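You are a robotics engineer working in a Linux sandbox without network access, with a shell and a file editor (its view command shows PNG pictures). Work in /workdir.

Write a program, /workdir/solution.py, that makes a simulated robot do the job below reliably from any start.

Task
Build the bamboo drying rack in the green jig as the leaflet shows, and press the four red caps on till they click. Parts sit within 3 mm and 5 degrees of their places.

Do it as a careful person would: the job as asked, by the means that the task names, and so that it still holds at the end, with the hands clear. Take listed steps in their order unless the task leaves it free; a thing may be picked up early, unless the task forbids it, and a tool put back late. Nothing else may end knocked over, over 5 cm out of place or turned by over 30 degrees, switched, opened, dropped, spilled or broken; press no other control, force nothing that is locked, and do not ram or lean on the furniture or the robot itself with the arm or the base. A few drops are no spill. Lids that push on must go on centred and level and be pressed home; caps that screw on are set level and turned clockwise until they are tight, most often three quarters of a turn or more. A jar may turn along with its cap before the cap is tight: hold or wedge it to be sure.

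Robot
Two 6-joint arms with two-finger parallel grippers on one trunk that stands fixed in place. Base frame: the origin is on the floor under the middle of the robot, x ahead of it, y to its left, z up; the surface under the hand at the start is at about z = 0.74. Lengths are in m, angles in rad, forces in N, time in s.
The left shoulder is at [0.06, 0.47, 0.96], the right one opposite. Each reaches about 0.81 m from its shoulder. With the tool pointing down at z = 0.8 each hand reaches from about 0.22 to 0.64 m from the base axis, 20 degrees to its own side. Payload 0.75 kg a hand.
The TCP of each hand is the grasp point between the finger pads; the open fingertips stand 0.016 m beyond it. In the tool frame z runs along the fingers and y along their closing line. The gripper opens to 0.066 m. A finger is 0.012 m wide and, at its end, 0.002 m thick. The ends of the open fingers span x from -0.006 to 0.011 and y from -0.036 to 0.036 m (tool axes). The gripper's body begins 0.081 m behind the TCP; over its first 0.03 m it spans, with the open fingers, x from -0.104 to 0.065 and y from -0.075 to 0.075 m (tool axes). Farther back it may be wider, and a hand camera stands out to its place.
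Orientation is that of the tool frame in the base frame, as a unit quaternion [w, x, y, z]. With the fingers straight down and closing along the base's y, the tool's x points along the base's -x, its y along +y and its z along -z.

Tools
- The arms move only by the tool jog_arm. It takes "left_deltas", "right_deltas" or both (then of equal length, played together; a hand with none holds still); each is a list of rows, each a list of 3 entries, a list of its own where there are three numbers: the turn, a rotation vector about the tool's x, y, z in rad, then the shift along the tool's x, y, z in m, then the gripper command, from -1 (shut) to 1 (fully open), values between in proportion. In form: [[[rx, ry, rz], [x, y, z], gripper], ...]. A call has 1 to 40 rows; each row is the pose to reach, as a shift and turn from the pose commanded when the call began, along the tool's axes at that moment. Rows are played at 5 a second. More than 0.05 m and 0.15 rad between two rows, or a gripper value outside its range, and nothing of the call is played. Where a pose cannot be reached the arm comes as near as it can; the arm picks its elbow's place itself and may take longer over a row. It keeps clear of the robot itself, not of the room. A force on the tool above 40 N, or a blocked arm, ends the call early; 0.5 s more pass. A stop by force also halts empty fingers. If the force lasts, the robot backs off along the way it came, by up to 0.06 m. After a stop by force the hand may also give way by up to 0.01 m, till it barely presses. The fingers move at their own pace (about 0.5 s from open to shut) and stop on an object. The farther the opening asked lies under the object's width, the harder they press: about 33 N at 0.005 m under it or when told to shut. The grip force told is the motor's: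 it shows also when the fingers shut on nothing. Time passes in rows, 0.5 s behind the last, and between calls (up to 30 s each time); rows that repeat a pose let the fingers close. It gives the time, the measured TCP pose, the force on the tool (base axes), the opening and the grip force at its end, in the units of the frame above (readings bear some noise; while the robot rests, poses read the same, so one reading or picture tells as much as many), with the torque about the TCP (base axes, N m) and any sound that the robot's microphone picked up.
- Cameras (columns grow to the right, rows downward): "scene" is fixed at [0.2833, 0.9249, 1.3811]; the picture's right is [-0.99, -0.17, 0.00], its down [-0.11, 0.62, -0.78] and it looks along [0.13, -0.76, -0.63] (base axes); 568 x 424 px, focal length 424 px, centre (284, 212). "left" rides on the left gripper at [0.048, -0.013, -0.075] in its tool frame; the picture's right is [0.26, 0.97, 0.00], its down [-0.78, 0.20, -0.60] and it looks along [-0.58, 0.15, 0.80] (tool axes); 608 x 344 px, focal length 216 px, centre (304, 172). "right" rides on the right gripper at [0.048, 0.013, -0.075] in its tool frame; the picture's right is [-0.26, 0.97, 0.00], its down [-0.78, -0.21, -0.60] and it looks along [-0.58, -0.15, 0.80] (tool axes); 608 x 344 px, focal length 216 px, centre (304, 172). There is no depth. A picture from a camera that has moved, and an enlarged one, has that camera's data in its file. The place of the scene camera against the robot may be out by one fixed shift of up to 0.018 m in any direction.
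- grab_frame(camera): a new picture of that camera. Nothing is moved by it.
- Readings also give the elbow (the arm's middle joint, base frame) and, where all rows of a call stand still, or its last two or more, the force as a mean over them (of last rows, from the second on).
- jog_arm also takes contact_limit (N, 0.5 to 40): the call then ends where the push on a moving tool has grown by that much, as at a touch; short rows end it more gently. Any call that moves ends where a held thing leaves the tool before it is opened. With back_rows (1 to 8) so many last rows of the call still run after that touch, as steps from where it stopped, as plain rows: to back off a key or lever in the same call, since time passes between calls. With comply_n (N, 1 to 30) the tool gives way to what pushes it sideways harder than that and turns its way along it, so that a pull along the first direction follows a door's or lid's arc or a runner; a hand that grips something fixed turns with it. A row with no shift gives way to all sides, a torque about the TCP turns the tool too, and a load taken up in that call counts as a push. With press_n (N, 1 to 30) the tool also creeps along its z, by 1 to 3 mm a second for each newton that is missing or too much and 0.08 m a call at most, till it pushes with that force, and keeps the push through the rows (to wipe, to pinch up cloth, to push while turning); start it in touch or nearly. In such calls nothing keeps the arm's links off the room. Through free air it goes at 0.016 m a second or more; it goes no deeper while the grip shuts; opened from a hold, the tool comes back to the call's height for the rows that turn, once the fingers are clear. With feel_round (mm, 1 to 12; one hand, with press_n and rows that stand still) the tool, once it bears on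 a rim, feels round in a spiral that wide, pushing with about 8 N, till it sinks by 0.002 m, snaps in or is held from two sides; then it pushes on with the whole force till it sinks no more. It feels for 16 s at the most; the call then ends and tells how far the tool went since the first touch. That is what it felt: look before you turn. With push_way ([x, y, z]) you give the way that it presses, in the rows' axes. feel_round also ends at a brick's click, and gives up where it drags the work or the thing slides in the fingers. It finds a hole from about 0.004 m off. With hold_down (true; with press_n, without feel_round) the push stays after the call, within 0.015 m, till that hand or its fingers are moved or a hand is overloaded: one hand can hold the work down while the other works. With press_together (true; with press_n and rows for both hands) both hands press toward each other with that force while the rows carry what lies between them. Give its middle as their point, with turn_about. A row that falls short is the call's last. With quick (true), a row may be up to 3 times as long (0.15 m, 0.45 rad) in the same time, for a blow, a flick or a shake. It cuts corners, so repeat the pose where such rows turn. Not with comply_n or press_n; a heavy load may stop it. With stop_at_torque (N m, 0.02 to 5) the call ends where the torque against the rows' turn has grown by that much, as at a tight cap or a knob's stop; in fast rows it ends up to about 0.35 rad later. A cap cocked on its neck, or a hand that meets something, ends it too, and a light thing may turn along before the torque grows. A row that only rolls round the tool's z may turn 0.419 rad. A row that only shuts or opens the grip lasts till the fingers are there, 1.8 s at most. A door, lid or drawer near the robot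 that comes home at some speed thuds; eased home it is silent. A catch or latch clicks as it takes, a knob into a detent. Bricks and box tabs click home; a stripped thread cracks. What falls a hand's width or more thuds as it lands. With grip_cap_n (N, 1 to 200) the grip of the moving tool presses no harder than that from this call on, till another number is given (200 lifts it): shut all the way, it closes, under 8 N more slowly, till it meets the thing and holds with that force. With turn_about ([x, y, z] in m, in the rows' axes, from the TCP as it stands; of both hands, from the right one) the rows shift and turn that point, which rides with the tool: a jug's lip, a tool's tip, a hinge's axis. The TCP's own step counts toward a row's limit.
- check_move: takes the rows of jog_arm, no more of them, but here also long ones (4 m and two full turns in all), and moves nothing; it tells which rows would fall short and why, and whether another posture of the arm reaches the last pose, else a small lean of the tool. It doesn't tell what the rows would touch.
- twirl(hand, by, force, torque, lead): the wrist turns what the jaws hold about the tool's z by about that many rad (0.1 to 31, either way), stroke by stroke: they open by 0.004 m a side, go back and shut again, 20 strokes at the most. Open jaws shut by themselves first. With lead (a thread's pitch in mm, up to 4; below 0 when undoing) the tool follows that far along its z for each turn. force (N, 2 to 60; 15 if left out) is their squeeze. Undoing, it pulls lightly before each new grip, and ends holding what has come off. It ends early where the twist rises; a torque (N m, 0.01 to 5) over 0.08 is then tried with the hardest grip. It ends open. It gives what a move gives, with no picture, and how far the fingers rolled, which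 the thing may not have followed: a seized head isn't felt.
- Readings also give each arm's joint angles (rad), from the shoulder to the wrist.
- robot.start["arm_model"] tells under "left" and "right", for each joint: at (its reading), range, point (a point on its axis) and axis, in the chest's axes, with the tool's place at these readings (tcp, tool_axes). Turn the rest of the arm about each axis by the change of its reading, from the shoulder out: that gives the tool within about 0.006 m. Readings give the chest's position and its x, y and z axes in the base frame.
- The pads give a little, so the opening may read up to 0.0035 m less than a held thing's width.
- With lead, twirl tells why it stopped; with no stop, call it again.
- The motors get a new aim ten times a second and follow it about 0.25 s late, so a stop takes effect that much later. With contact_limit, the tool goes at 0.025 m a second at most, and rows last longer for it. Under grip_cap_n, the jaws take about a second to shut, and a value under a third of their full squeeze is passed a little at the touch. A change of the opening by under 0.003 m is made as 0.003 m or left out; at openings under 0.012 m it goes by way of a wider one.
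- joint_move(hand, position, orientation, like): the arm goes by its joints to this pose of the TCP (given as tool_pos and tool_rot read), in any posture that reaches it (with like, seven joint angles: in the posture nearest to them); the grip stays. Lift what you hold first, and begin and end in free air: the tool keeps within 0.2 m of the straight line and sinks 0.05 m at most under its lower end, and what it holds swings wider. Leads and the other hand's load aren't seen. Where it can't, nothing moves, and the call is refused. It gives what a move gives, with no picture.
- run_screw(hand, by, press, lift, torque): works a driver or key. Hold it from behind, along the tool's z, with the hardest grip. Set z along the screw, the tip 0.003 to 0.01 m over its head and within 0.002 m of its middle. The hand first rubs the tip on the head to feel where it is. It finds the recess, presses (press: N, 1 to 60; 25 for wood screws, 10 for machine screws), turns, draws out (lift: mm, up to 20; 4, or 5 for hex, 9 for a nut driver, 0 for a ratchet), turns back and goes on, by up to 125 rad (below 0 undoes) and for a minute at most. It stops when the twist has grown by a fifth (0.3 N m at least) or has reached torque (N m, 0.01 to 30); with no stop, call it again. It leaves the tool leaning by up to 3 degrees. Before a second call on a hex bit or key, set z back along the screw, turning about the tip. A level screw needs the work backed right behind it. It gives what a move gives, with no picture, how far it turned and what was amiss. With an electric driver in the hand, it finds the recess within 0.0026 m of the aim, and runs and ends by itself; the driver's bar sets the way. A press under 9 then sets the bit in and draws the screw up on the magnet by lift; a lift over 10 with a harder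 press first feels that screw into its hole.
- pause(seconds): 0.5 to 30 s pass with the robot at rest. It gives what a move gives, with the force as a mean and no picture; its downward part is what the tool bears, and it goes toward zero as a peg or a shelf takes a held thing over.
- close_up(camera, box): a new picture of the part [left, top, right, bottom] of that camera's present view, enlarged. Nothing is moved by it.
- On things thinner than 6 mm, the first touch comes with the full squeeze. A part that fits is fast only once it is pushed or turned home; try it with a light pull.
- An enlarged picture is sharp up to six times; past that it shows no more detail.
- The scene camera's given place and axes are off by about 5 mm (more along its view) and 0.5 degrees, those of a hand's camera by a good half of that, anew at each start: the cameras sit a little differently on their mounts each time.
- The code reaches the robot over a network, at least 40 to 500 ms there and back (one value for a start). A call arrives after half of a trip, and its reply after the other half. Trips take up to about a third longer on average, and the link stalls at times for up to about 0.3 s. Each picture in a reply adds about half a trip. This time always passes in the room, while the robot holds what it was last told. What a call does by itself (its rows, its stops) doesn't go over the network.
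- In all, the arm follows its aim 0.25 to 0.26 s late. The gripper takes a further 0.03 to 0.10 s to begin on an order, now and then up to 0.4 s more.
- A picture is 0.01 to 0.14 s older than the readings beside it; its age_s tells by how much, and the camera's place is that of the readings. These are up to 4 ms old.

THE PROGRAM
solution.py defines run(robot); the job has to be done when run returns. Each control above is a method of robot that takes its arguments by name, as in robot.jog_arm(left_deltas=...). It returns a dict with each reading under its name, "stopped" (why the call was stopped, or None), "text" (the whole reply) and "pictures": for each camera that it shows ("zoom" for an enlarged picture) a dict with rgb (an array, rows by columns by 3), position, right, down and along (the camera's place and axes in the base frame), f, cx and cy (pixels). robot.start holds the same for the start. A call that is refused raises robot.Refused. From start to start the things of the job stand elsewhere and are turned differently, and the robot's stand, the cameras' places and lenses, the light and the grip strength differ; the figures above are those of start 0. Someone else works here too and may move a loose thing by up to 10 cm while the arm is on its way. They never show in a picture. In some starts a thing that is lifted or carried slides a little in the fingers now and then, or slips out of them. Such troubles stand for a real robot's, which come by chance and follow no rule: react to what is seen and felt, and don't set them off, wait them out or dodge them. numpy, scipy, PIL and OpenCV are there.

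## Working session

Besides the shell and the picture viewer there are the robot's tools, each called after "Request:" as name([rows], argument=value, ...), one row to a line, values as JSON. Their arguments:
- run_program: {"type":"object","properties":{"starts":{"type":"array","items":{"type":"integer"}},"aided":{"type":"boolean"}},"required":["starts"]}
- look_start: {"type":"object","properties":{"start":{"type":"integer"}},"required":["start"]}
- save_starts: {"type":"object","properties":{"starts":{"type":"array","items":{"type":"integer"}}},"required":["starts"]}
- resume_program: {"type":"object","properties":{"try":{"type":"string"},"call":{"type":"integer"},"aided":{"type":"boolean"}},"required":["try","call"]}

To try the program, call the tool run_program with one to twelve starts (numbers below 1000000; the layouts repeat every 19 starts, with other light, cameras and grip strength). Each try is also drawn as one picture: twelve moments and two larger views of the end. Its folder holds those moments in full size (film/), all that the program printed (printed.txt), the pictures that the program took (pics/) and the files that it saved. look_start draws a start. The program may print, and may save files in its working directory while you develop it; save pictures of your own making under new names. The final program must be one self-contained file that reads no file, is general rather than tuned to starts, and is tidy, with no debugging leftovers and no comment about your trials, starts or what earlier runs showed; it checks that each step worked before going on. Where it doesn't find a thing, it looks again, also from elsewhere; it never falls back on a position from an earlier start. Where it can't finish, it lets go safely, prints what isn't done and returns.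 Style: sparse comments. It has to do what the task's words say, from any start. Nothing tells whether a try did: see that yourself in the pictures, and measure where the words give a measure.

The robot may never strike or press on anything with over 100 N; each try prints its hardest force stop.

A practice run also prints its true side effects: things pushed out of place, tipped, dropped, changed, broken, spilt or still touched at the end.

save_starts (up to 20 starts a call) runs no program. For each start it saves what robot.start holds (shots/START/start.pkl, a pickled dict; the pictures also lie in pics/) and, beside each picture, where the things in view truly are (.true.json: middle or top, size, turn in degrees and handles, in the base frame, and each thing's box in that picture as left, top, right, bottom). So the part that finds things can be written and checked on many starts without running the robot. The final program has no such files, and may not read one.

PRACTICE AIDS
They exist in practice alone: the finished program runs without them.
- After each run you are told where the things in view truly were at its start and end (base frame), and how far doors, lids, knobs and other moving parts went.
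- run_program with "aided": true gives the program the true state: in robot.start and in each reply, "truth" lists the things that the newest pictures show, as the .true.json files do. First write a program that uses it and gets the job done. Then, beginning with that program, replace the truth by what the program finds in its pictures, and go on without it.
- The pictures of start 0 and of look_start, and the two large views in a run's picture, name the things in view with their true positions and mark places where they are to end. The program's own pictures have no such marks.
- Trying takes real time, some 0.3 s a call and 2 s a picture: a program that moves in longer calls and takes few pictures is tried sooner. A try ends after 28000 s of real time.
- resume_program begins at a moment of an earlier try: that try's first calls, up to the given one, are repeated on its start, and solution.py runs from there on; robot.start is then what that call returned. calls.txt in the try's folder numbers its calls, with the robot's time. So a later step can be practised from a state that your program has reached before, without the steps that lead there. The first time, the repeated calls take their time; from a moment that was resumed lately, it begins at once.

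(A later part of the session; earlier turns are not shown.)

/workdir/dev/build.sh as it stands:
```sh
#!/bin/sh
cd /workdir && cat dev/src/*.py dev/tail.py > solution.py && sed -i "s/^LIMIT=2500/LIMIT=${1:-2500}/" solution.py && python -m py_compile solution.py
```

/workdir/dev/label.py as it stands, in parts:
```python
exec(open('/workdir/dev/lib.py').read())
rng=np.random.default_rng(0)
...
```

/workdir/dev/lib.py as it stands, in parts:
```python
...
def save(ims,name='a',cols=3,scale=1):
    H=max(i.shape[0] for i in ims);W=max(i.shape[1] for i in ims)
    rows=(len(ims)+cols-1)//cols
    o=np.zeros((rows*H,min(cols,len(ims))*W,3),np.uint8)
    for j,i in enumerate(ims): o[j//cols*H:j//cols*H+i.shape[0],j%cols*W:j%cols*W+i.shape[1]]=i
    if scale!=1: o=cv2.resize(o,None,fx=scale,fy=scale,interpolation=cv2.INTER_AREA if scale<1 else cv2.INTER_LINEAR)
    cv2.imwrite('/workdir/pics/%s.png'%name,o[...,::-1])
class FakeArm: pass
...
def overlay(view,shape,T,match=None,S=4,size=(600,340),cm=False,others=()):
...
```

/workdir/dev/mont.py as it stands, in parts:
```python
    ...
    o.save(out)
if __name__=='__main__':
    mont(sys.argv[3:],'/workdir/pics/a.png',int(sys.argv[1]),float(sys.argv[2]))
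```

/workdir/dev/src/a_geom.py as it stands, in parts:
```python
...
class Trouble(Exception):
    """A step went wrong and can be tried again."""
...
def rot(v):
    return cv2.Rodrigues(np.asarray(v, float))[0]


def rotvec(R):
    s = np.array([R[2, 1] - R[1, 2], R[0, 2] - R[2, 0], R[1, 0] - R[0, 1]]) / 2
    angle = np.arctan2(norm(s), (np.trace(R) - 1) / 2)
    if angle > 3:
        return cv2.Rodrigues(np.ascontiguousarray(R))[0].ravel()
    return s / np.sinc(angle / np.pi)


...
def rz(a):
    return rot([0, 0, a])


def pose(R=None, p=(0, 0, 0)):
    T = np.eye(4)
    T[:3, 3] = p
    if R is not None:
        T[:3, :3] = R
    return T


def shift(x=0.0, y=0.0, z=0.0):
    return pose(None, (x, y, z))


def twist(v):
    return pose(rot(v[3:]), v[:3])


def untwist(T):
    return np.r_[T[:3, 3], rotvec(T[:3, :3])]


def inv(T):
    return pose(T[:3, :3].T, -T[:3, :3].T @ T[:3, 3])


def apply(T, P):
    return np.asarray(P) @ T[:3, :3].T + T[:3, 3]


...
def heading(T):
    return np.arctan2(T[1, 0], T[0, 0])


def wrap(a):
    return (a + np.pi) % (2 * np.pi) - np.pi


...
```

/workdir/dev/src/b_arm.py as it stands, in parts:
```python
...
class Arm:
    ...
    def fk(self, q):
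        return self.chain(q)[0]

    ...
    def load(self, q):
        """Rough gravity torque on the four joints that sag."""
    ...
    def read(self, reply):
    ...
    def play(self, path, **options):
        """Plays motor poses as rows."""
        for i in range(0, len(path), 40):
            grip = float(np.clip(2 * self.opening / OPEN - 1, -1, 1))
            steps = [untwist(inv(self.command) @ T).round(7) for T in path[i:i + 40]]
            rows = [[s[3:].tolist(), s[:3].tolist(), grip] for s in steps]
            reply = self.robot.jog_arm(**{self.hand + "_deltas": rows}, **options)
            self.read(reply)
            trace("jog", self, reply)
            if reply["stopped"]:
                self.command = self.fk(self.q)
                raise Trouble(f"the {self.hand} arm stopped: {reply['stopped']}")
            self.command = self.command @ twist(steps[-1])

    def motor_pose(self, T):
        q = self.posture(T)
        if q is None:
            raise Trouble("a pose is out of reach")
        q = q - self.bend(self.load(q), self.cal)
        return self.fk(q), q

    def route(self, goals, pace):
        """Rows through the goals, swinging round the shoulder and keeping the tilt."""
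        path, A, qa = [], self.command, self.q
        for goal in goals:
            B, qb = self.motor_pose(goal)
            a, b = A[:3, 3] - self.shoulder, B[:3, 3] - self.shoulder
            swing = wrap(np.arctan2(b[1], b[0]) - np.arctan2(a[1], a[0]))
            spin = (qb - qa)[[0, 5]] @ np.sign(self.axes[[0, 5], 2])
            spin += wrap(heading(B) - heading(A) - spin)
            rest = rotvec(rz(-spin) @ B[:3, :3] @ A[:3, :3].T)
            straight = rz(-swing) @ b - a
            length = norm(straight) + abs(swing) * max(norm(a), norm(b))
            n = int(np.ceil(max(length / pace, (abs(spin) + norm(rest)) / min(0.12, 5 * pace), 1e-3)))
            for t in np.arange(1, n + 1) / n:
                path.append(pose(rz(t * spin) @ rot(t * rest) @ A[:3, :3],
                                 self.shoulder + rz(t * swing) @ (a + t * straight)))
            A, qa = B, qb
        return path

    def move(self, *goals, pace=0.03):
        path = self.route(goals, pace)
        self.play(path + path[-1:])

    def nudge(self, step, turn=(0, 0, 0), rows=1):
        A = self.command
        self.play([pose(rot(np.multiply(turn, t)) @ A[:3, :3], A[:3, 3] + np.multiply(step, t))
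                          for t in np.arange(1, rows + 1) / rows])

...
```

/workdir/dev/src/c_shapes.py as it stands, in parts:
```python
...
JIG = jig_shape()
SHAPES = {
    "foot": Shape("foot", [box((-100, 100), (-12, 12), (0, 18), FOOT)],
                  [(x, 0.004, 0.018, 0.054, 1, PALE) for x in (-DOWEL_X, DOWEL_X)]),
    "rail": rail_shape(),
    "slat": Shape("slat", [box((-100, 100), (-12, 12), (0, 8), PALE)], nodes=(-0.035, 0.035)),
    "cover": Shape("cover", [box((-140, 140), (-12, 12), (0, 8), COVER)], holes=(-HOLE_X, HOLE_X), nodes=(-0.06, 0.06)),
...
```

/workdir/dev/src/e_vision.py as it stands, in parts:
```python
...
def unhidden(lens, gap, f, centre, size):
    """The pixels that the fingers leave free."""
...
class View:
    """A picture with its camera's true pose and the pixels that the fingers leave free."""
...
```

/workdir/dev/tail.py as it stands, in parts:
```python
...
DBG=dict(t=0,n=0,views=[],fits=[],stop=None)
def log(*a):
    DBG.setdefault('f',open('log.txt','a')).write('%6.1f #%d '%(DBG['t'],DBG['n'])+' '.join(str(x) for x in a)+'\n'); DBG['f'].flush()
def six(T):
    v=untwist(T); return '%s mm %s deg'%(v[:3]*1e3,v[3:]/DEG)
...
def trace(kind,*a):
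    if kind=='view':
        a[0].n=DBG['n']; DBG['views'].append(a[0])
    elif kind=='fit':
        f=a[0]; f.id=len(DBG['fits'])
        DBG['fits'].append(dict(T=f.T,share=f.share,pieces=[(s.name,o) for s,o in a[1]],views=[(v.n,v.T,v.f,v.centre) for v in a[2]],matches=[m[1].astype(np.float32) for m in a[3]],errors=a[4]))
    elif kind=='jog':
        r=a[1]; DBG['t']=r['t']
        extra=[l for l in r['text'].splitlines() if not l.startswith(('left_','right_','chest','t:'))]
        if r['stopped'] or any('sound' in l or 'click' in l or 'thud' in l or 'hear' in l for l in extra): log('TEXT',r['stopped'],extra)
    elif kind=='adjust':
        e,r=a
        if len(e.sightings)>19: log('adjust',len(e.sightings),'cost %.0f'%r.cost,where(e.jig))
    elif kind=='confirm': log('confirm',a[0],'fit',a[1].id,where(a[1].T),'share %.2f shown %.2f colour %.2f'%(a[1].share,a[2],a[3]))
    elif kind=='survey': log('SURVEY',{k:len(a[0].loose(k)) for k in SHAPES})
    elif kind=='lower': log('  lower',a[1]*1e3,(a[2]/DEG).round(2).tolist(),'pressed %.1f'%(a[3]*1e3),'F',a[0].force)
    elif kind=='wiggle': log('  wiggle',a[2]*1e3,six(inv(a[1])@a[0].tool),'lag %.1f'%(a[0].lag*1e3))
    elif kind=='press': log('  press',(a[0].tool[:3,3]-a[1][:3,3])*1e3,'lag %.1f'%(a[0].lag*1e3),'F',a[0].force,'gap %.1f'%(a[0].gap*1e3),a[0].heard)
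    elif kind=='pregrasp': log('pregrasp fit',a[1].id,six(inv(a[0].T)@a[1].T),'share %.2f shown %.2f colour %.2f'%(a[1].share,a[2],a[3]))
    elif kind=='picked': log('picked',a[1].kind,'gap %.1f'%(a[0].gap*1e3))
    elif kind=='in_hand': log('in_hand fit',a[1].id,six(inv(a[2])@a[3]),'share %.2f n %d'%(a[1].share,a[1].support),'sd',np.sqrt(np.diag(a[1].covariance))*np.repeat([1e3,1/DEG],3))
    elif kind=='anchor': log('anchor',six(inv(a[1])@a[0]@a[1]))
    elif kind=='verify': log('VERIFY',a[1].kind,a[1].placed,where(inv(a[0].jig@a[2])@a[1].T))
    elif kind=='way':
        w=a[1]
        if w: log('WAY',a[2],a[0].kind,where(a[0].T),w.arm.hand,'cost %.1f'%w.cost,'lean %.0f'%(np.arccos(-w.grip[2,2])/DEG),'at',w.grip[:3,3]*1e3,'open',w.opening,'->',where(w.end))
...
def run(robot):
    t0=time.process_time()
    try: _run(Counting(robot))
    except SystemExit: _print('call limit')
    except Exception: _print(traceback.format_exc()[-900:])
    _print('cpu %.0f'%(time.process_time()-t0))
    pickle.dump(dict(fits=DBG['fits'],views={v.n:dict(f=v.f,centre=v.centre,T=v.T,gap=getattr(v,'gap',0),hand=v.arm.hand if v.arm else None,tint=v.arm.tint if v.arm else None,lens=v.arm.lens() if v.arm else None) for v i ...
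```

View /workdir/pics/a.png

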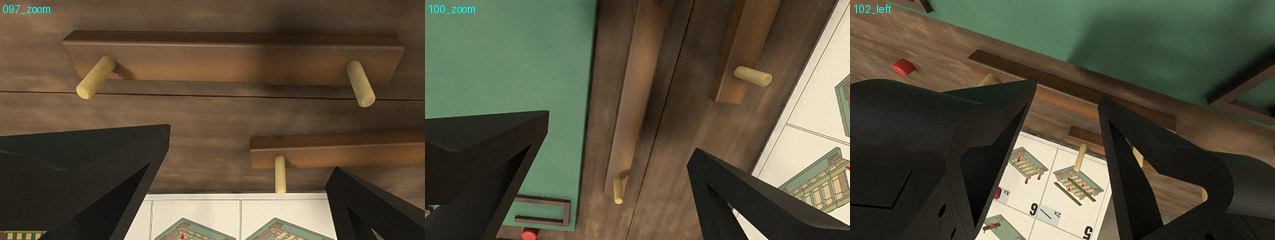

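```bash
cd /workdir && python - <<'E'
s=open('dev/tail.py').read()
s=s.replace("""    elif kind=='adjust':""","""    elif kind=='played':
        arm,r,path=a; d=untwist(inv(arm.command)@arm.fk(arm.q))
        if (norm(d[:3])>0.02 and len(path)>3) or norm(d[3:])>0.08:
            log('OFF',arm.hand,six(inv(arm.command)@arm.fk(arm.q)),'q',arm.q.round(2).tolist(),'rows',len(path),[l for l in r['text'].splitlines() if not l.startswith(('left_','right_','chest','t:'))])
            DBG.setdefault('paths',{})[DBG['n']]=path
    elif kind=='adjust':""")
s=s.replace("pickle.dump(dict(fits","pickle.dump(dict(paths=DBG.get('paths'),fits")
open('dev/tail.py','w').write(s)
s=open('dev/src/b_arm.py').read()
s=s.replace("""            self.command = self.command @ twist(steps[-1])
""","""            self.command = self.command @ twist(steps[-1])
        trace("played", self, reply, path)
""")
open('dev/src/b_arm.py','w').write(s)
E
dev/build.sh 90
```

```text
(no output)
```

Request:
run_program(starts=[11])

```text
start 11: the program ran to its end; ended at 181 s after 84 calls; force stops 0; side effects: none; picture: runs/013_start11/film.png
truly, at the start (base frame, m): dowelled foot middle [0.633, 0.24, 0.767], turned -175.0 degrees; notched rail middle [0.41, 0.32, 0.748], turned -3.0 degrees; green cover strip middle [0.435, 0.437, 0.756], turned 0.0 degrees; dowelled foot middle [0.563, 0.126, 0.767], turned 180.0 degrees; notched rail middle [0.41, 0.38, 0.748], turned -5.0 degrees; green cover strip middle [0.436, 0.491, 0.756], turned 4.0 degrees; bamboo slat middle [0.405, -0.092, 0.756], turned 0.0 degrees; bamboo slat middle [0.386, -0.149, 0.756], turned 5.0 degrees; bamboo slat middle [0.405, -0.2, 0.756], turned 0.0 degrees; bamboo slat middle [0.402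, -0.266, 0.756], turned 0.0 degrees; bamboo slat middle [0.38, -0.312, 0.756], turned 2.0 degrees; dowel cap middle [0.628, -0.124, 0.749], turned -136.0 degrees; dowel cap middle [0.47, -0.05, 0.749], turned -128.0 degrees; dowel cap middle [0.583, -0.199, 0.749], turned -103.0 degrees; dowel cap middle [0.597, -0.263, 0.749], turned 68.0 degrees; red cracker pack middle [0.36, -0.425, 0.75], turned -2.0 degrees
truly, at the end (base frame, m): dowelled foot middle [0.633, 0.24, 0.767], turned -175.0 degrees; notched rail middle [0.41, 0.32, 0.748], turned -3.0 degrees; green cover strip middle [0.435, 0.437, 0.756], turned 0.0 degrees; dowelled foot middle [0.563, 0.126, 0.767], turned 180.0 degrees; notched rail middle [0.41, 0.38, 0.748], turned -5.0 degrees; green cover strip middle [0.436, 0.491, 0.756], turned 4.0 degrees; bamboo slat middle [0.405, -0.092, 0.756], turned 0.0 degrees; bamboo slat middle [0.386, -0.149, 0.756], turned 5.0 degrees; bamboo slat middle [0.405, -0.2, 0.756], turned 0.0 degrees; bamboo slat middle [0.402, -0.266, 0.756], turned 0.0 degrees; bamboo slat middle [0.38, -0.312, 0.756], turned 2.0 degrees; dowel cap middle [0.628, -0.124, 0.749], turned -136.0 degrees; dowel cap middle [0.47, -0.05, 0.749], turned -128.0 degrees; dowel cap middle [0.583, -0.199, 0.749], turned -103.0 degrees; dowel cap middle [0.597, -0.263, 0.749], turned 68.0 degrees; yellow cracker pack middle [0.36, -0.515, 0.75], turned 2.0 degrees
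169 Stopped: row 1 steps farther than a row can; nothing moved. Not done: foot, foot, rail, rail, slat, slat, slat, slat, slat, cover, cover, cap, cap, cap, cap.
cpu 11
```

```bash
cd /workdir && grep -n "OFF\|TEXT" runs/013_start11/log.txt | cut -c1-700
```

```text
19: 163.2 #78 OFF left [  7.1 -19.7   8.9] mm [ 14.2 -12.4 -85.1] deg q [0.6, 1.14, 0.3, 0.02, 1.7, -1.03] rows 31 ['left hand out of reach, approached as far as the arm can: row 16 (row 16: the arm is stretched; short by 0.003 m and 0.105 rad)', "left joints allow a turn about the tool's z of: [1.92, -4.014]"]
22: 169.4 #80 OFF left [  8.5 -47.3   3.2] mm [-25.7  -9.9 -82.4] deg q [0.62, 0.68, 1.57, -0.01, 0.38, 0.64] rows 24 ["left joints allow a turn about the tool's z of: [3.665, -2.443]"]
26: 172.6 #83 OFF left [ 29.9 -42.9   9.9] mm [-25.5  -9.1 -82.5] deg q [0.59, 0.58, 1.57, 0.03, 0.49, 0.57] rows 8 ["left joints allow a turn about the tool's z of: [3.491, -2.443]"]
27: 181.2 #84 OFF left [ 125.6 -491.9  -54.6] mm [  8.6  11.4 -85.5] deg q [1.3, 0.35, 0.85, 0.09, 1.68, 2.81] rows 39 ["left joints allow a turn about the tool's z of: [5.76, -0.175]"]
```

```bash
cd /workdir && python - <<'E'
s=open('dev/src/b_arm.py').read()
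old=s[s.index("            if reply[\"stopped\"]:"):s.index("        trace(\"played\"")]
new='''            self.command = self.command @ twist(steps[-1])
            astray = norm(rotvec(self.command[:3, :3].T @ self.fk(self.q)[:3, :3])) > 0.3
            if reply["stopped"] or astray or "out of reach" in reply["text"]:
                trace("short", self, reply, path)
                self.command = self.fk(self.q)
                raise Trouble(f"the {self.hand} arm stopped: {reply['stopped'] or 'out of reach'}")
'''
s=s.replace(old,new)
old=s[s.index("    def route(self"):s.index("    def move(self")]
new='''    def between(self, A, B, spin, n):
        """Poses on the way: the wrist swings round the shoulder while the tool keeps its tilt and height."""
        a, b = apply(A, self.wrist) - self.shoulder, apply(B, self.wrist) - self.shoulder
        swing = wrap(np.arctan2(b[1], b[0]) - np.arctan2(a[1], a[0]))
        rest = rotvec(rz(-spin) @ B[:3, :3] @ A[:3, :3].T)
        most = max(norm(a), norm(b), self.span - 0.015)
        path = []
        for t in np.arange(1, n + 1) / n:
            R = rz(t * spin) @ rot(t * rest) @ A[:3, :3]
            out = rz(t * swing) @ (a + t * (rz(-swing) @ b - a))
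            out[2] = A[2, 3] + t * (B[2, 3] - A[2, 3]) + R[2] @ self.wrist - self.shoulder[2]
            out[:2] *= min(1, np.sqrt(most ** 2 - out[2] ** 2) / norm(out[:2]))
            path.append(pose(R, self.shoulder + out - R @ self.wrist))
        return path

    def route(self, goals, pace):
        path, A, qa = [], self.command, self.q
        for goal in goals:
            B, qb = self.motor_pose(goal)
            spin = (qb - qa)[[0, 5]] @ np.sign(self.axes[[0, 5], 2])
            spin += wrap(heading(B) - heading(A) - spin)
            rough = [A] + self.between(A, B, spin, 12)
            steps = np.array([untwist(inv(S) @ T) for S, T in zip(rough, rough[1:])])
            rows = max(norm(steps[:, :3], axis=1).max() / pace, norm(steps[:, 3:], axis=1).max() / min(0.125, 5 * pace))
            path += self.between(A, B, spin, int(12 * rows) + 1)
            A, qa = B, qb
        return path

'''
s=s.replace(old,new)
s=s.replace("""                          for t in np.arange(1, rows + 1) / rows])""","""                   for t in np.arange(1, rows + 1) / rows])""")
open('dev/src/b_arm.py','w').write(s)
s=open('dev/tail.py').read()
s=s.replace("elif kind=='played':","elif kind in('played','short'):").replace("if (norm(d[:3])>0.02 and","if kind=='short' or (norm(d[:3])>0.02 and")
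open('dev/tail.py','w').write(s)
E
dev/build.sh 400
```

```text
(no output)
```

Request:
run_program(starts=[11])

```text
start 11: the program ran to its end; ended at 651 s after 369 calls; force stops 0; side effects: none; picture: runs/014_start11/film.png
truly, at the start (base frame, m): dowelled foot middle [0.633, 0.24, 0.767], turned -175.0 degrees; notched rail middle [0.41, 0.32, 0.748], turned -3.0 degrees; green cover strip middle [0.435, 0.437, 0.756], turned 0.0 degrees; dowelled foot middle [0.563, 0.126, 0.767], turned 180.0 degrees; notched rail middle [0.41, 0.38, 0.748], turned -5.0 degrees; green cover strip middle [0.436, 0.491, 0.756], turned 4.0 degrees; bamboo slat middle [0.405, -0.092, 0.756], turned 0.0 degrees; bamboo slat middle [0.386, -0.149, 0.756], turned 5.0 degrees; bamboo slat middle [0.405, -0.2, 0.756], turned 0.0 degrees; bamboo slat middle [0.402, -0.266, 0.756], turned 0.0 degrees; bamboo slat middle [0.38, -0.312, 0.756], turned 2.0 degrees; dowel cap middle [0.628, -0.124, 0.749], turned -136.0 degrees; dowel cap middle [0.47, -0.05, 0.749], turned -128.0 degrees; dowel cap middle [0.583, -0.199, 0.749], turned -103.0 degrees; dowel cap middle [0.597, -0.263, 0.749], turned 68.0 degrees; red cracker pack middle [0.36, -0.425, 0.75], turned -2.0 degrees
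truly, at the end (base frame, m): dowelled foot middle [0.407, -0.074, 0.771], turned -91.0 degrees; notched rail middle [0.41, 0.32, 0.748], turned -3.0 degrees; green cover strip middle [0.435, 0.437, 0.756], turned 0.0 degrees; dowelled foot middle [0.411, -0.01, 0.781], turned -90.0 degrees; notched rail middle [0.41, 0.38, 0.748], turned -5.0 degrees; green cover strip middle [0.436, 0.491, 0.756], turned 4.0 degrees; bamboo slat middle [0.405, -0.092, 0.756], turned -1.0 degrees; bamboo slat middle [0.386, -0.149, 0.756], turned 5.0 degrees; bamboo slat middle [0.405, -0.2, 0.756], turned 0.0 degrees; bamboo slat middle [0.402, -0.266, 0.756], turned 0.0 degrees; bamboo slat middle [0.38, -0.312, 0.756], turned 2.0 degrees; dowel cap middle [0.628, -0.124, 0.749], turned -136.0 degrees; dowel cap middle [0.583, -0.199, 0.749], turned -103.0 degrees; dowel cap middle [0.597, -0.263, 0.749], turned 68.0 degrees; yellow cracker pack middle [0.36, -0.515, 0.75], turned 2.0 degrees; red cracker pack middle [0.36, -0.425, 0.75], turned -2.0 degrees
214 a foot is not where it was expected
322 a foot is not where it was expected
502 a foot is not where it was expected
647 Stopped: no foot was found. Not done: foot, foot, rail, rail, slat, slat, slat, slat, slat, cover, cover, cap, cap, cap, cap.
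cpu 27
```

```bash
cd /workdir && sed -n '18,95p' runs/014_start11/log.txt | cut -c1-220
```

```text
 129.0 #74 SURVEY {'foot': 2, 'rail': 2, 'slat': 5, 'cover': 2, 'cap': 4}
 144.7 #79 confirm foot fit 63 [560.9 130.4 736.3] yaw -90.6 roll 2.1 pitch 0.5 share 0.64 shown 1.00 colour 0.62
 144.7 #79 WAY direct foot [560.9 130.4 736.3] yaw -90.6 roll 2.1 pitch 0.5 left cost 1.7 lean 25 at [-5.1  0.  20. ] open 0.044 -> [407.1  -4.3 751.2] yaw 0.0 roll 0.0 pitch 0.0
 149.6 #81 pregrasp fit 64 [ 3.7 -1.1  0.4] mm [-1.6 -0.1  0.3] deg share 0.56 shown 0.65 colour 0.48
 149.6 #81   lower [ -2.4  -1.  -45. ] [0.13, 0.29, 0.55] pressed 0.0 F [ 1.2 -0.8  2.4]
 151.1 #82   lower [ -1.7  -1.7 -39.3] [0.06, 0.04, 0.22] pressed 0.3 F [ 1.4 -1.2  2.3]
 152.2 #83   lower [ -2.1  -2.  -33.8] [-0.04, 0.01, -0.1] pressed 0.4 F [-0.3  0.2  2.4]
 153.2 #84   lower [ -0.9   0.  -28.2] [-0.11, 0.13, -0.07] pressed 0.4 F [ 0.8 -0.2  2.7]
 154.3 #85   lower [  0.5   0.2 -21.2] [-0.15, -0.04, -0.04] pressed -1.0 F [0.4 0.  3.6]
 155.3 #86   lower [  0.6   0.5 -15.5] [-0.11, -0.03, -0.04] pressed 0.3 F [-0.4  0.7  2.9]
 156.3 #87   lower [ 1.4  0.4 -9.9] [-0.14, -0.15, 0.14] pressed -0.5 F [-1.6  1.4  2.8]
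 157.3 #88   lower [ 1.8  0.4 -5.8] [-0.13, -0.15, 0.28] pressed -0.8 F [-2.2  1.5  2.3]
 158.4 #89   lower [ 1.1  1.2 -2.7] [0.35, 0.08, 0.46] pressed -1.1 F [-2.1  0.9  1.9]
 159.4 #90   lower [ 1.3  0.  -0.3] [0.14, -0.16, 0.04] pressed -1.0 F [-6.8  2.7  2. ]
 161.0 #91 picked foot gap 23.0
 167.5 #94 in_hand fit 65 [0.6 0.5 0.6] mm [-0.5 -0.   0. ] deg share 0.97 n 59 sd [2.8 0.3 0.5 0.9 0.4 0.2]
 169.6 #96 in_hand fit 66 [ 0.3  0.1 -0.2] mm [0.  0.1 0.1] deg share 0.95 n 62 sd [2.8 0.3 0.5 0.7 0.4 0.2]
 169.6 #96 anchor [ 1.  -0.1  1.7] mm [0.  0.  0.1] deg
 169.6 #96   lower [  0.3   1.1 -26.4] [0.2, 0.08, -0.0] pressed 0.0 F [-1.6  3.   1.4]
 171.1 #97   lower [  0.1   1.8 -22.3] [0.34, 0.18, 0.08] pressed 1.9 F [0.3 0.1 1.1]
 172.1 #98   lower [  0.1   0.7 -17. ] [0.43, 0.18, 0.17] pressed 1.4 F [ 1.2 -0.6  2.3]
 173.2 #99   lower [ 1.5 -2.3 -9. ] [-0.38, -0.22, -0.15] pressed -3.7 F [-4.8  8.7  0.9]
 174.2 #100   lower [ 0.3 -0.6 -8.5] [-0.32, -0.08, -0.17] pressed 1.0 F [-4.7  8.4  1.7]
 175.2 #101   lower [-0.8  0.2 -7.9] [-0.11, 0.13, -0.13] pressed 1.5 F [-2.9  3.8  1. ]
 176.2 #102   lower [-1.1  0.6 -6.9] [-0.01, 0.22, -0.1] pressed 1.5 F [-1.9  3.3  1.5]
 177.2 #103   lower [-0.5  1.7 -6.5] [0.18, 0.1, 0.19] pressed 2.1 F [ 1.1 -1.   1.5]
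 178.2 #104   lower [ 0.   1.4 -4.8] [0.25, -0.06, 0.27] pressed 1.5 F [ 2.2 -3.4  2. ]
 179.2 #105   lower [-0.1  1.4 -4.3] [0.32, -0.04, 0.33] pressed 3.5 F [-0.2 -2.4  7.3]
 180.2 #106   lower [-0.3  1.6 -4.3] [0.37, 0.04, 0.39] pressed 6.0 F [-3.   4.2  6.8]
 183.7 #107   wiggle 2.5 [-3.2 -3.3 -3.1] mm [ 0.5 -0.4 -0. ] deg lag 10.8
 187.1 #108   wiggle 3.5 [-4.3 -4.  -2. ] mm [ 0.7 -0.8 -0. ] deg lag 11.8
 187.1 #108   lower [-3.   4.  -3.7] [0.64, 0.77, 0.29] pressed 0.0 F [ 2.5 -4.9  9.5]
 188.1 #109   lower [-3.1  4.  -3.7] [0.66, 0.8, 0.32] pressed 2.5 F [ 1.1 -3.3 11.6]
 189.1 #110   lower [-3.2  4.2 -3.6] [0.72, 0.87, 0.36] pressed 4.9 F [-0.9 -0.2 14.1]
 192.5 #111   wiggle 4.500000000000001 [-4.3 -5.2 -1.6] mm [ 0.9 -1.  -0.4] deg lag 17.9
 192.5 #111   lower [-3.3  5.2 -3.3] [1.01, 0.99, -0.01] pressed 0.0 F [-1.  -1.9 15.3]
 193.5 #112   lower [-3.2  5.5 -3.3] [1.09, 1.09, 0.02] pressed 2.5 F [-1.1  0.7 16.7]
 194.5 #113   lower [-3.2  5.7 -3.2] [1.17, 1.12, 0.01] pressed 4.9 F [-4.6  4.3 18.8]
 198.0 #114 OFF left [-13.3 -10.8 -19. ] mm [ 1.8 -1.6 -0.8] deg q [1.06, 0.92, 1.12, -0.45, 0.88, 1.35] rows 13 ["left joints allow a turn about the tool's z of: [4.363, -1.571]"]
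 198.0 #114   wiggle 5.5 [-4.2 -8.  -0. ] mm [ 1.7 -1.3 -0.8] deg lag 23.1
 198.0 #114   lower [-3.8  8.  -1.8] [1.88, 1.29, 0.05] pressed 0.0 F [-1.5 -1.4 17.8]
 199.0 #115   lower [-3.8  8.3 -1.8] [1.97, 1.34, 0.06] pressed 2.5 F [-2.9  1.1 21.1]
 200.0 #116   lower [-3.8  8.4 -1.7] [1.95, 1.43, 0.12] pressed 4.9 F [-5.9  5.5 22.4]
 203.4 #117 OFF left [-15.3 -12.3 -21.2] mm [ 1.9 -1.8 -0.1] deg q [1.06, 0.94, 1.11, -0.46, 0.88, 1.34] rows 13 ["left joints allow a turn about the tool's z of: [4.363, -1.571]"]
 203.4 #117   wiggle 7.0 [-3.5 -9.4  3.7] mm [ 1.8 -1.5 -0. ] deg lag 25.9
 203.4 #117   lower [-4.8  9.4  1.8] [1.61, 1.47, 0.71] pressed 0.0 F [ 0.2 -3.4 19.6]
 213.8 #123 confirm foot fit 70 [409.2 -10.9 753. ] yaw 0.3 roll 1.7 pitch -1.2 share 0.40 shown 1.00 colour 0.61
 213.8 #123 PRINT a foot is not where it was expected
 252.9 #144 confirm foot fit 71 [410.3 -10.7 739.8] yaw 0.3 roll -0.0 pitch -0.3 share 0.35 shown 0.97 colour 0.88
 252.9 #144 confirm foot fit 72 [629.7 244.9 738.6] yaw -84.4 roll 0.2 pitch -0.3 share 0.70 shown 0.95 colour 0.85
 252.9 #144 confirm foot fit 73 [ 237.5 -461.3  739.1] yaw -90.0 roll 0.0 pitch -0.0 share 0.45 shown 0.90 colour 0.79
 252.9 #144 confirm rail fit 74 [406.1 385.4 737.6] yaw -4.6 roll -0.1 pitch -0.4 share 0.83 shown 1.00 colour 0.81
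 252.9 #144 confirm rail fit 75 [406.5 324.4 739.6] yaw -2.8 roll -0.0 pitch -0.4 share 0.93 shown 1.00 colour 0.74
 252.9 #144 confirm slat fit 76 [404.1 -89.  750.2] yaw -0.1 roll 3.0 pitch 0.4 share 0.98 shown 1.00 colour 0.92
 252.9 #144 confirm slat fit 77 [ 401.1 -263.6  749.9] yaw -0.1 roll -2.7 pitch 0.1 share 0.99 shown 1.00 colour 0.95
 252.9 #144 confirm slat fit 78 [ 404.6 -197.7  748.2] yaw 0.0 roll -1.6 pitch 0.1 share 0.98 shown 1.00 colour 0.93
 252.9 #144 confirm slat fit 79 [ 385.6 -145.6  749. ] yaw 5.5 roll 2.0 pitch 0.1 share 0.99 shown 1.00 colour 0.89
 252.9 #144 confirm slat fit 80 [ 379.1 -309.7  749.9] yaw 1.9 roll -2.2 pitch 0.2 share 0.98 shown 1.00 colour 0.76
 252.9 #144 confirm cover fit 81 [430.7 442.1 749.5] yaw -0.1 roll -0.2 pitch -0.3 share 1.00 shown 1.00 colour 0.98
 252.9 #144 confirm cover fit 82 [431.4 496.5 749.4] yaw 3.6 roll -0.8 pitch -0.4 share 0.95 shown 1.00 colour 0.98
 252.9 #144 confirm cap fit 83 [ 597.6 -260.2  738.1] yaw 0.0 roll -0.0 pitch 0.0 share 0.97 shown 1.00 colour 0.96
 252.9 #144 confirm cap fit 84 [ 582.5 -196.3  737.7] yaw -0.0 roll 0.0 pitch 0.0 share 0.99 shown 1.00 colour 0.96
 252.9 #144 confirm cap fit 85 [ 626.3 -119.6  738. ] yaw 0.0 roll 0.0 pitch 0.0 share 0.96 shown 1.00 colour 0.96
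 252.9 #144 confirm cap fit 86 [468.  -47.2 738.9] yaw -0.0 roll 0.0 pitch 0.0 share 0.94 shown 1.00 colour 0.94
 252.9 #144 SURVEY {'foot': 1, 'rail': 2, 'slat': 5, 'cover': 2, 'cap': 4}
 267.5 #149 confirm foot fit 87 [630.  244.1 737.3] yaw -84.6 roll 0.9 pitch 0.4 share 0.67 shown 1.00 colour 0.75
 267.5 #149 WAY direct foot [630.  244.1 737.3] yaw -84.6 roll 0.9 pitch 0.4 left cost 2.7 lean 25 at [-26.1   0.   20. ] open 0.044 -> [407.1  -4.3 751.2] yaw 0.0 roll 0.0 pitch 0.0
 272.5 #151 pregrasp fit 88 [ 0.9 -0.2 -0.2] mm [-1.1  0.3  0.2] deg share 0.68 shown 0.75 colour 0.80
 272.5 #151   lower [ -1.4   0.4 -44.6] [0.65, 0.3, 0.11] pressed 0.0 F [1.2 0.2 2.3]
 274.0 #152   lower [  0.3   0.  -37.7] [0.54, -0.21, 0.1] pressed -1.0 F [-3.7  1.1  1.9]
 275.0 #153   lower [ -0.2  -0.4 -32.3] [0.4, 0.12, 0.06] pressed 0.6 F [-0.6  0.3  2.8]
 276.0 #154   lower [  1.9  -0.8 -22.8] [-0.07, -0.45, 0.14] pressed -3.5 F [-9.8  1.9  1.8]
 277.0 #155   lower [ -0.6  -0.7 -18.5] [-0.11, 0.06, -0.01] pressed 1.7 F [-5.6  1.8  2.2]
 278.0 #156   lower [ -0.5  -0.  -13.1] [-0.21, 0.16, 0.07] pressed 1.7 F [-3.4  0.2  2.7]
 279.0 #157   lower [-0.8  0.6 -9.5] [-0.09, 0.25, -0.02] pressed 2.0 F [-1.1  0.8  2.7]
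 280.2 #158   lower [-0.   0.5 -6.1] [-0.08, 0.24, 0.03] pressed 1.2 F [-3.3  0.5  2.8]
 281.3 #159   lower [ 0.1  0.7 -4.2] [-0.07, 0.2, -0.03] pressed 0.8 F [-0.8  0.6  3.1]
 282.3 #160   lower [ 0.6  0.6 -2.6] [-0.04, 0.24, 0.06] pressed 0.3 F [ 2.1 -0.1  1.9]
```

```bash
cd /workdir && cat > dev/show.py <<'E'
# usage: show.py RUN fit ids... [c = class map]
exec(open('/workdir/dev/lib.py').read())
def load_run(run):
    run=glob.glob('/workdir/runs/'+run+'*')[0]
    d=pickle.load(open(run+'/dbg.pkl','rb'))
    files=[f for f in sorted(glob.glob(run+'/pics/*.png'),key=lambda f:int(os.path.basename(f).split('_')[0])) if not os.path.basename(f).startswith('000')]
    d['file']=dict(zip(sorted(d['views']),files)); d['cache']={}
    return d
def get_view(d,n,T=None):
    v=d['views'][n]; w=View.__new__(View)
    w.rgb=cv2.imread(d['file'][n])[...,::-1].copy(); w.f=v['f']; w.centre=v['centre']; w.T=v['T'] if T is None else T; w.size=np.array(w.rgb.shape[1::-1]); w.n=n
    w.arm=None; w.free=np.ones(w.rgb.shape[:2],np.uint8)
    if v['hand']:
        w.arm=FakeArm(); w.arm.tint=v['tint']; w.free=unhidden(v['lens'],v['gap'],w.f,w.centre,w.size)
    return w
def shape_of(n): return JIG if n=='jig' else SHAPES[n]
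if __name__=='__main__':
    d=load_run(sys.argv[1]); ims=[]; cm='c' in sys.argv
    for a in sys.argv[2:]:
        if a=='c': continue
        if a[0]=='#': ims.append(get_view(d,int(a[1:])).rgb); continue
        f=d['fits'][int(a)]
        for (n,T,_,_),m,e in zip(f['views'],f['matches'],f['errors']):
            im=overlay(get_view(d,n,T),shape_of(f['pieces'][0][0]),shift(*e[:3])@f['T'],(None,m),cm=cm)
            cv2.putText(im,'%s #%d'%(a,n),(4,14),0,.5,(255,255,255)); ims.append(im)
    save(ims,cols=2 if len(ims)<5 else 3,scale=1 if len(ims)<5 else .8)
E
python dev/show.py 014 63 64 65 70
```

```text
(no output)
```

View /workdir/pics/a.png

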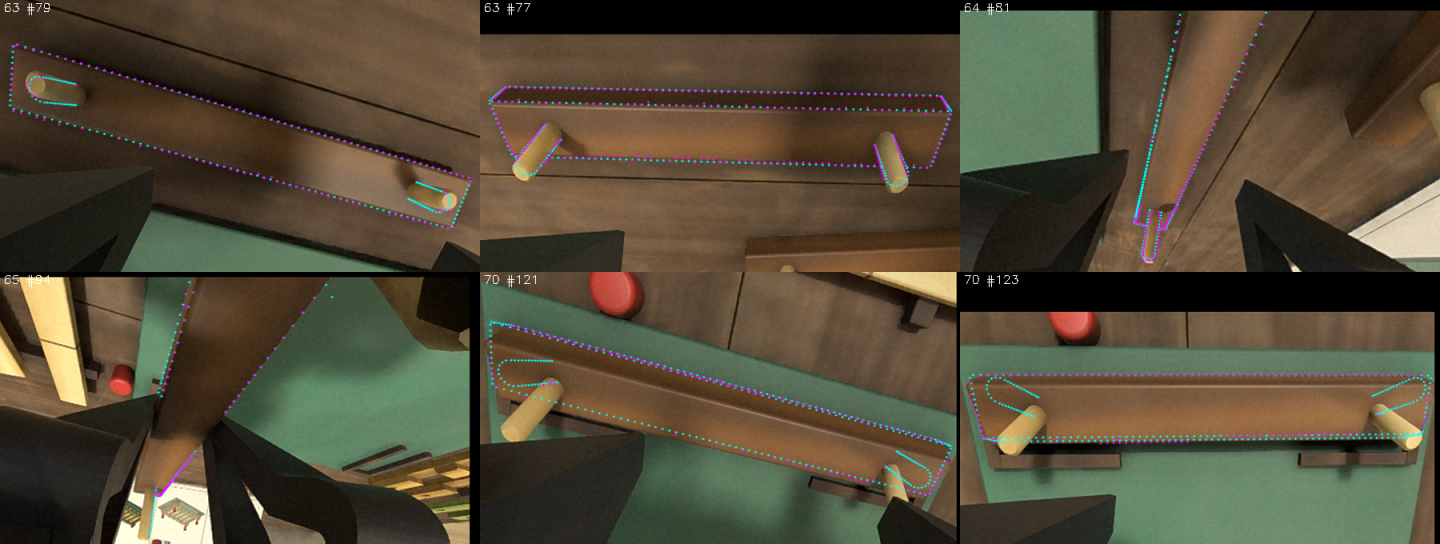

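```bash
cd /workdir && cat dev/src/d_colour.py && python dev/show.py 014 63 70 c
```

```text
# ---------------------------------------------------------------- colours

PLATE_COLOUR = np.array([0.75, 1, 0.77])
# Material; mean and spread of log red/green, log blue/green and log green; how the two ratios go together.
COLOURS = [
    (TABLE, (0.23, -0.29, 4.4), (0.02, 0.026, 0.4), -0.2),
    (TABLE, (0.26, -0.33, 4.2), (0.024, 0.03, 0.6), -0.4),
    (PLATE, (-0.27, -0.24, 4.7), (0.045, 0.025, 0.5), 0.5),
    (WALL, (0.19, -0.22, 4.1), (0.035, 0.035, 0.45), -0.4),
    (FOOT, (0.335, -0.42, 4.3), (0.034, 0.06, 0.45), -0.7),
    (RAIL, (0.26, -0.62, 4.7), (0.03, 0.09, 0.4), -0.6),
    (PALE, (0.19, -0.45, 4.9), (0.028, 0.045, 0.35), -0.6),
    (PALE, (0.1, -0.35, 5.42), (0.06, 0.07, 0.09), -0.8),
    (PALE, (0.02, -0.2, 5.55), (0.05, 0.1, 0.04), 0),
    (COVER, (-0.02, -0.63, 4.85), (0.028, 0.11, 0.4), 0.3),
    (CAP, (0.96, -0.21, 4.1), (0.16, 0.07, 0.5), 0),
    (FINGER, (0.03, -0.07, 3.7), (0.04, 0.05, 0.55), -0.4),
]


def likeness(rgb, tint):
    """How likely each colour is to be each material; without a tint the colour cast is taken as unknown."""
    c = (rgb * (1 if tint is None else tint) + 8).astype(np.float32)
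    light = np.log(c[..., 1])
    red, blue = np.log(c[..., 0]) - light, np.log(c[..., 2]) - light
    grain = (1.5 / c[..., 1]) ** 2 + (0.06 ** 2 if tint is None else 0)
    like = np.zeros(light.shape + (OTHER + 1,), np.float32)
    like[..., OTHER] = 4
    for material, mean, spread, link in COLOURS:
        a, b = red - mean[0], blue - mean[1]
        aa, bb, ab = spread[0] ** 2 + grain, spread[1] ** 2 + grain, link * spread[0] * spread[1]
        det = aa * bb - ab * ab
        far = (a * a * bb + b * b * aa - 2 * a * b * ab) / det + ((light - mean[2]) / spread[2]) ** 2
        like[..., material] += (1 + far / 7) ** -5 / np.sqrt(det) / spread[2]
    return like / like.sum(-1, keepdims=True)
```

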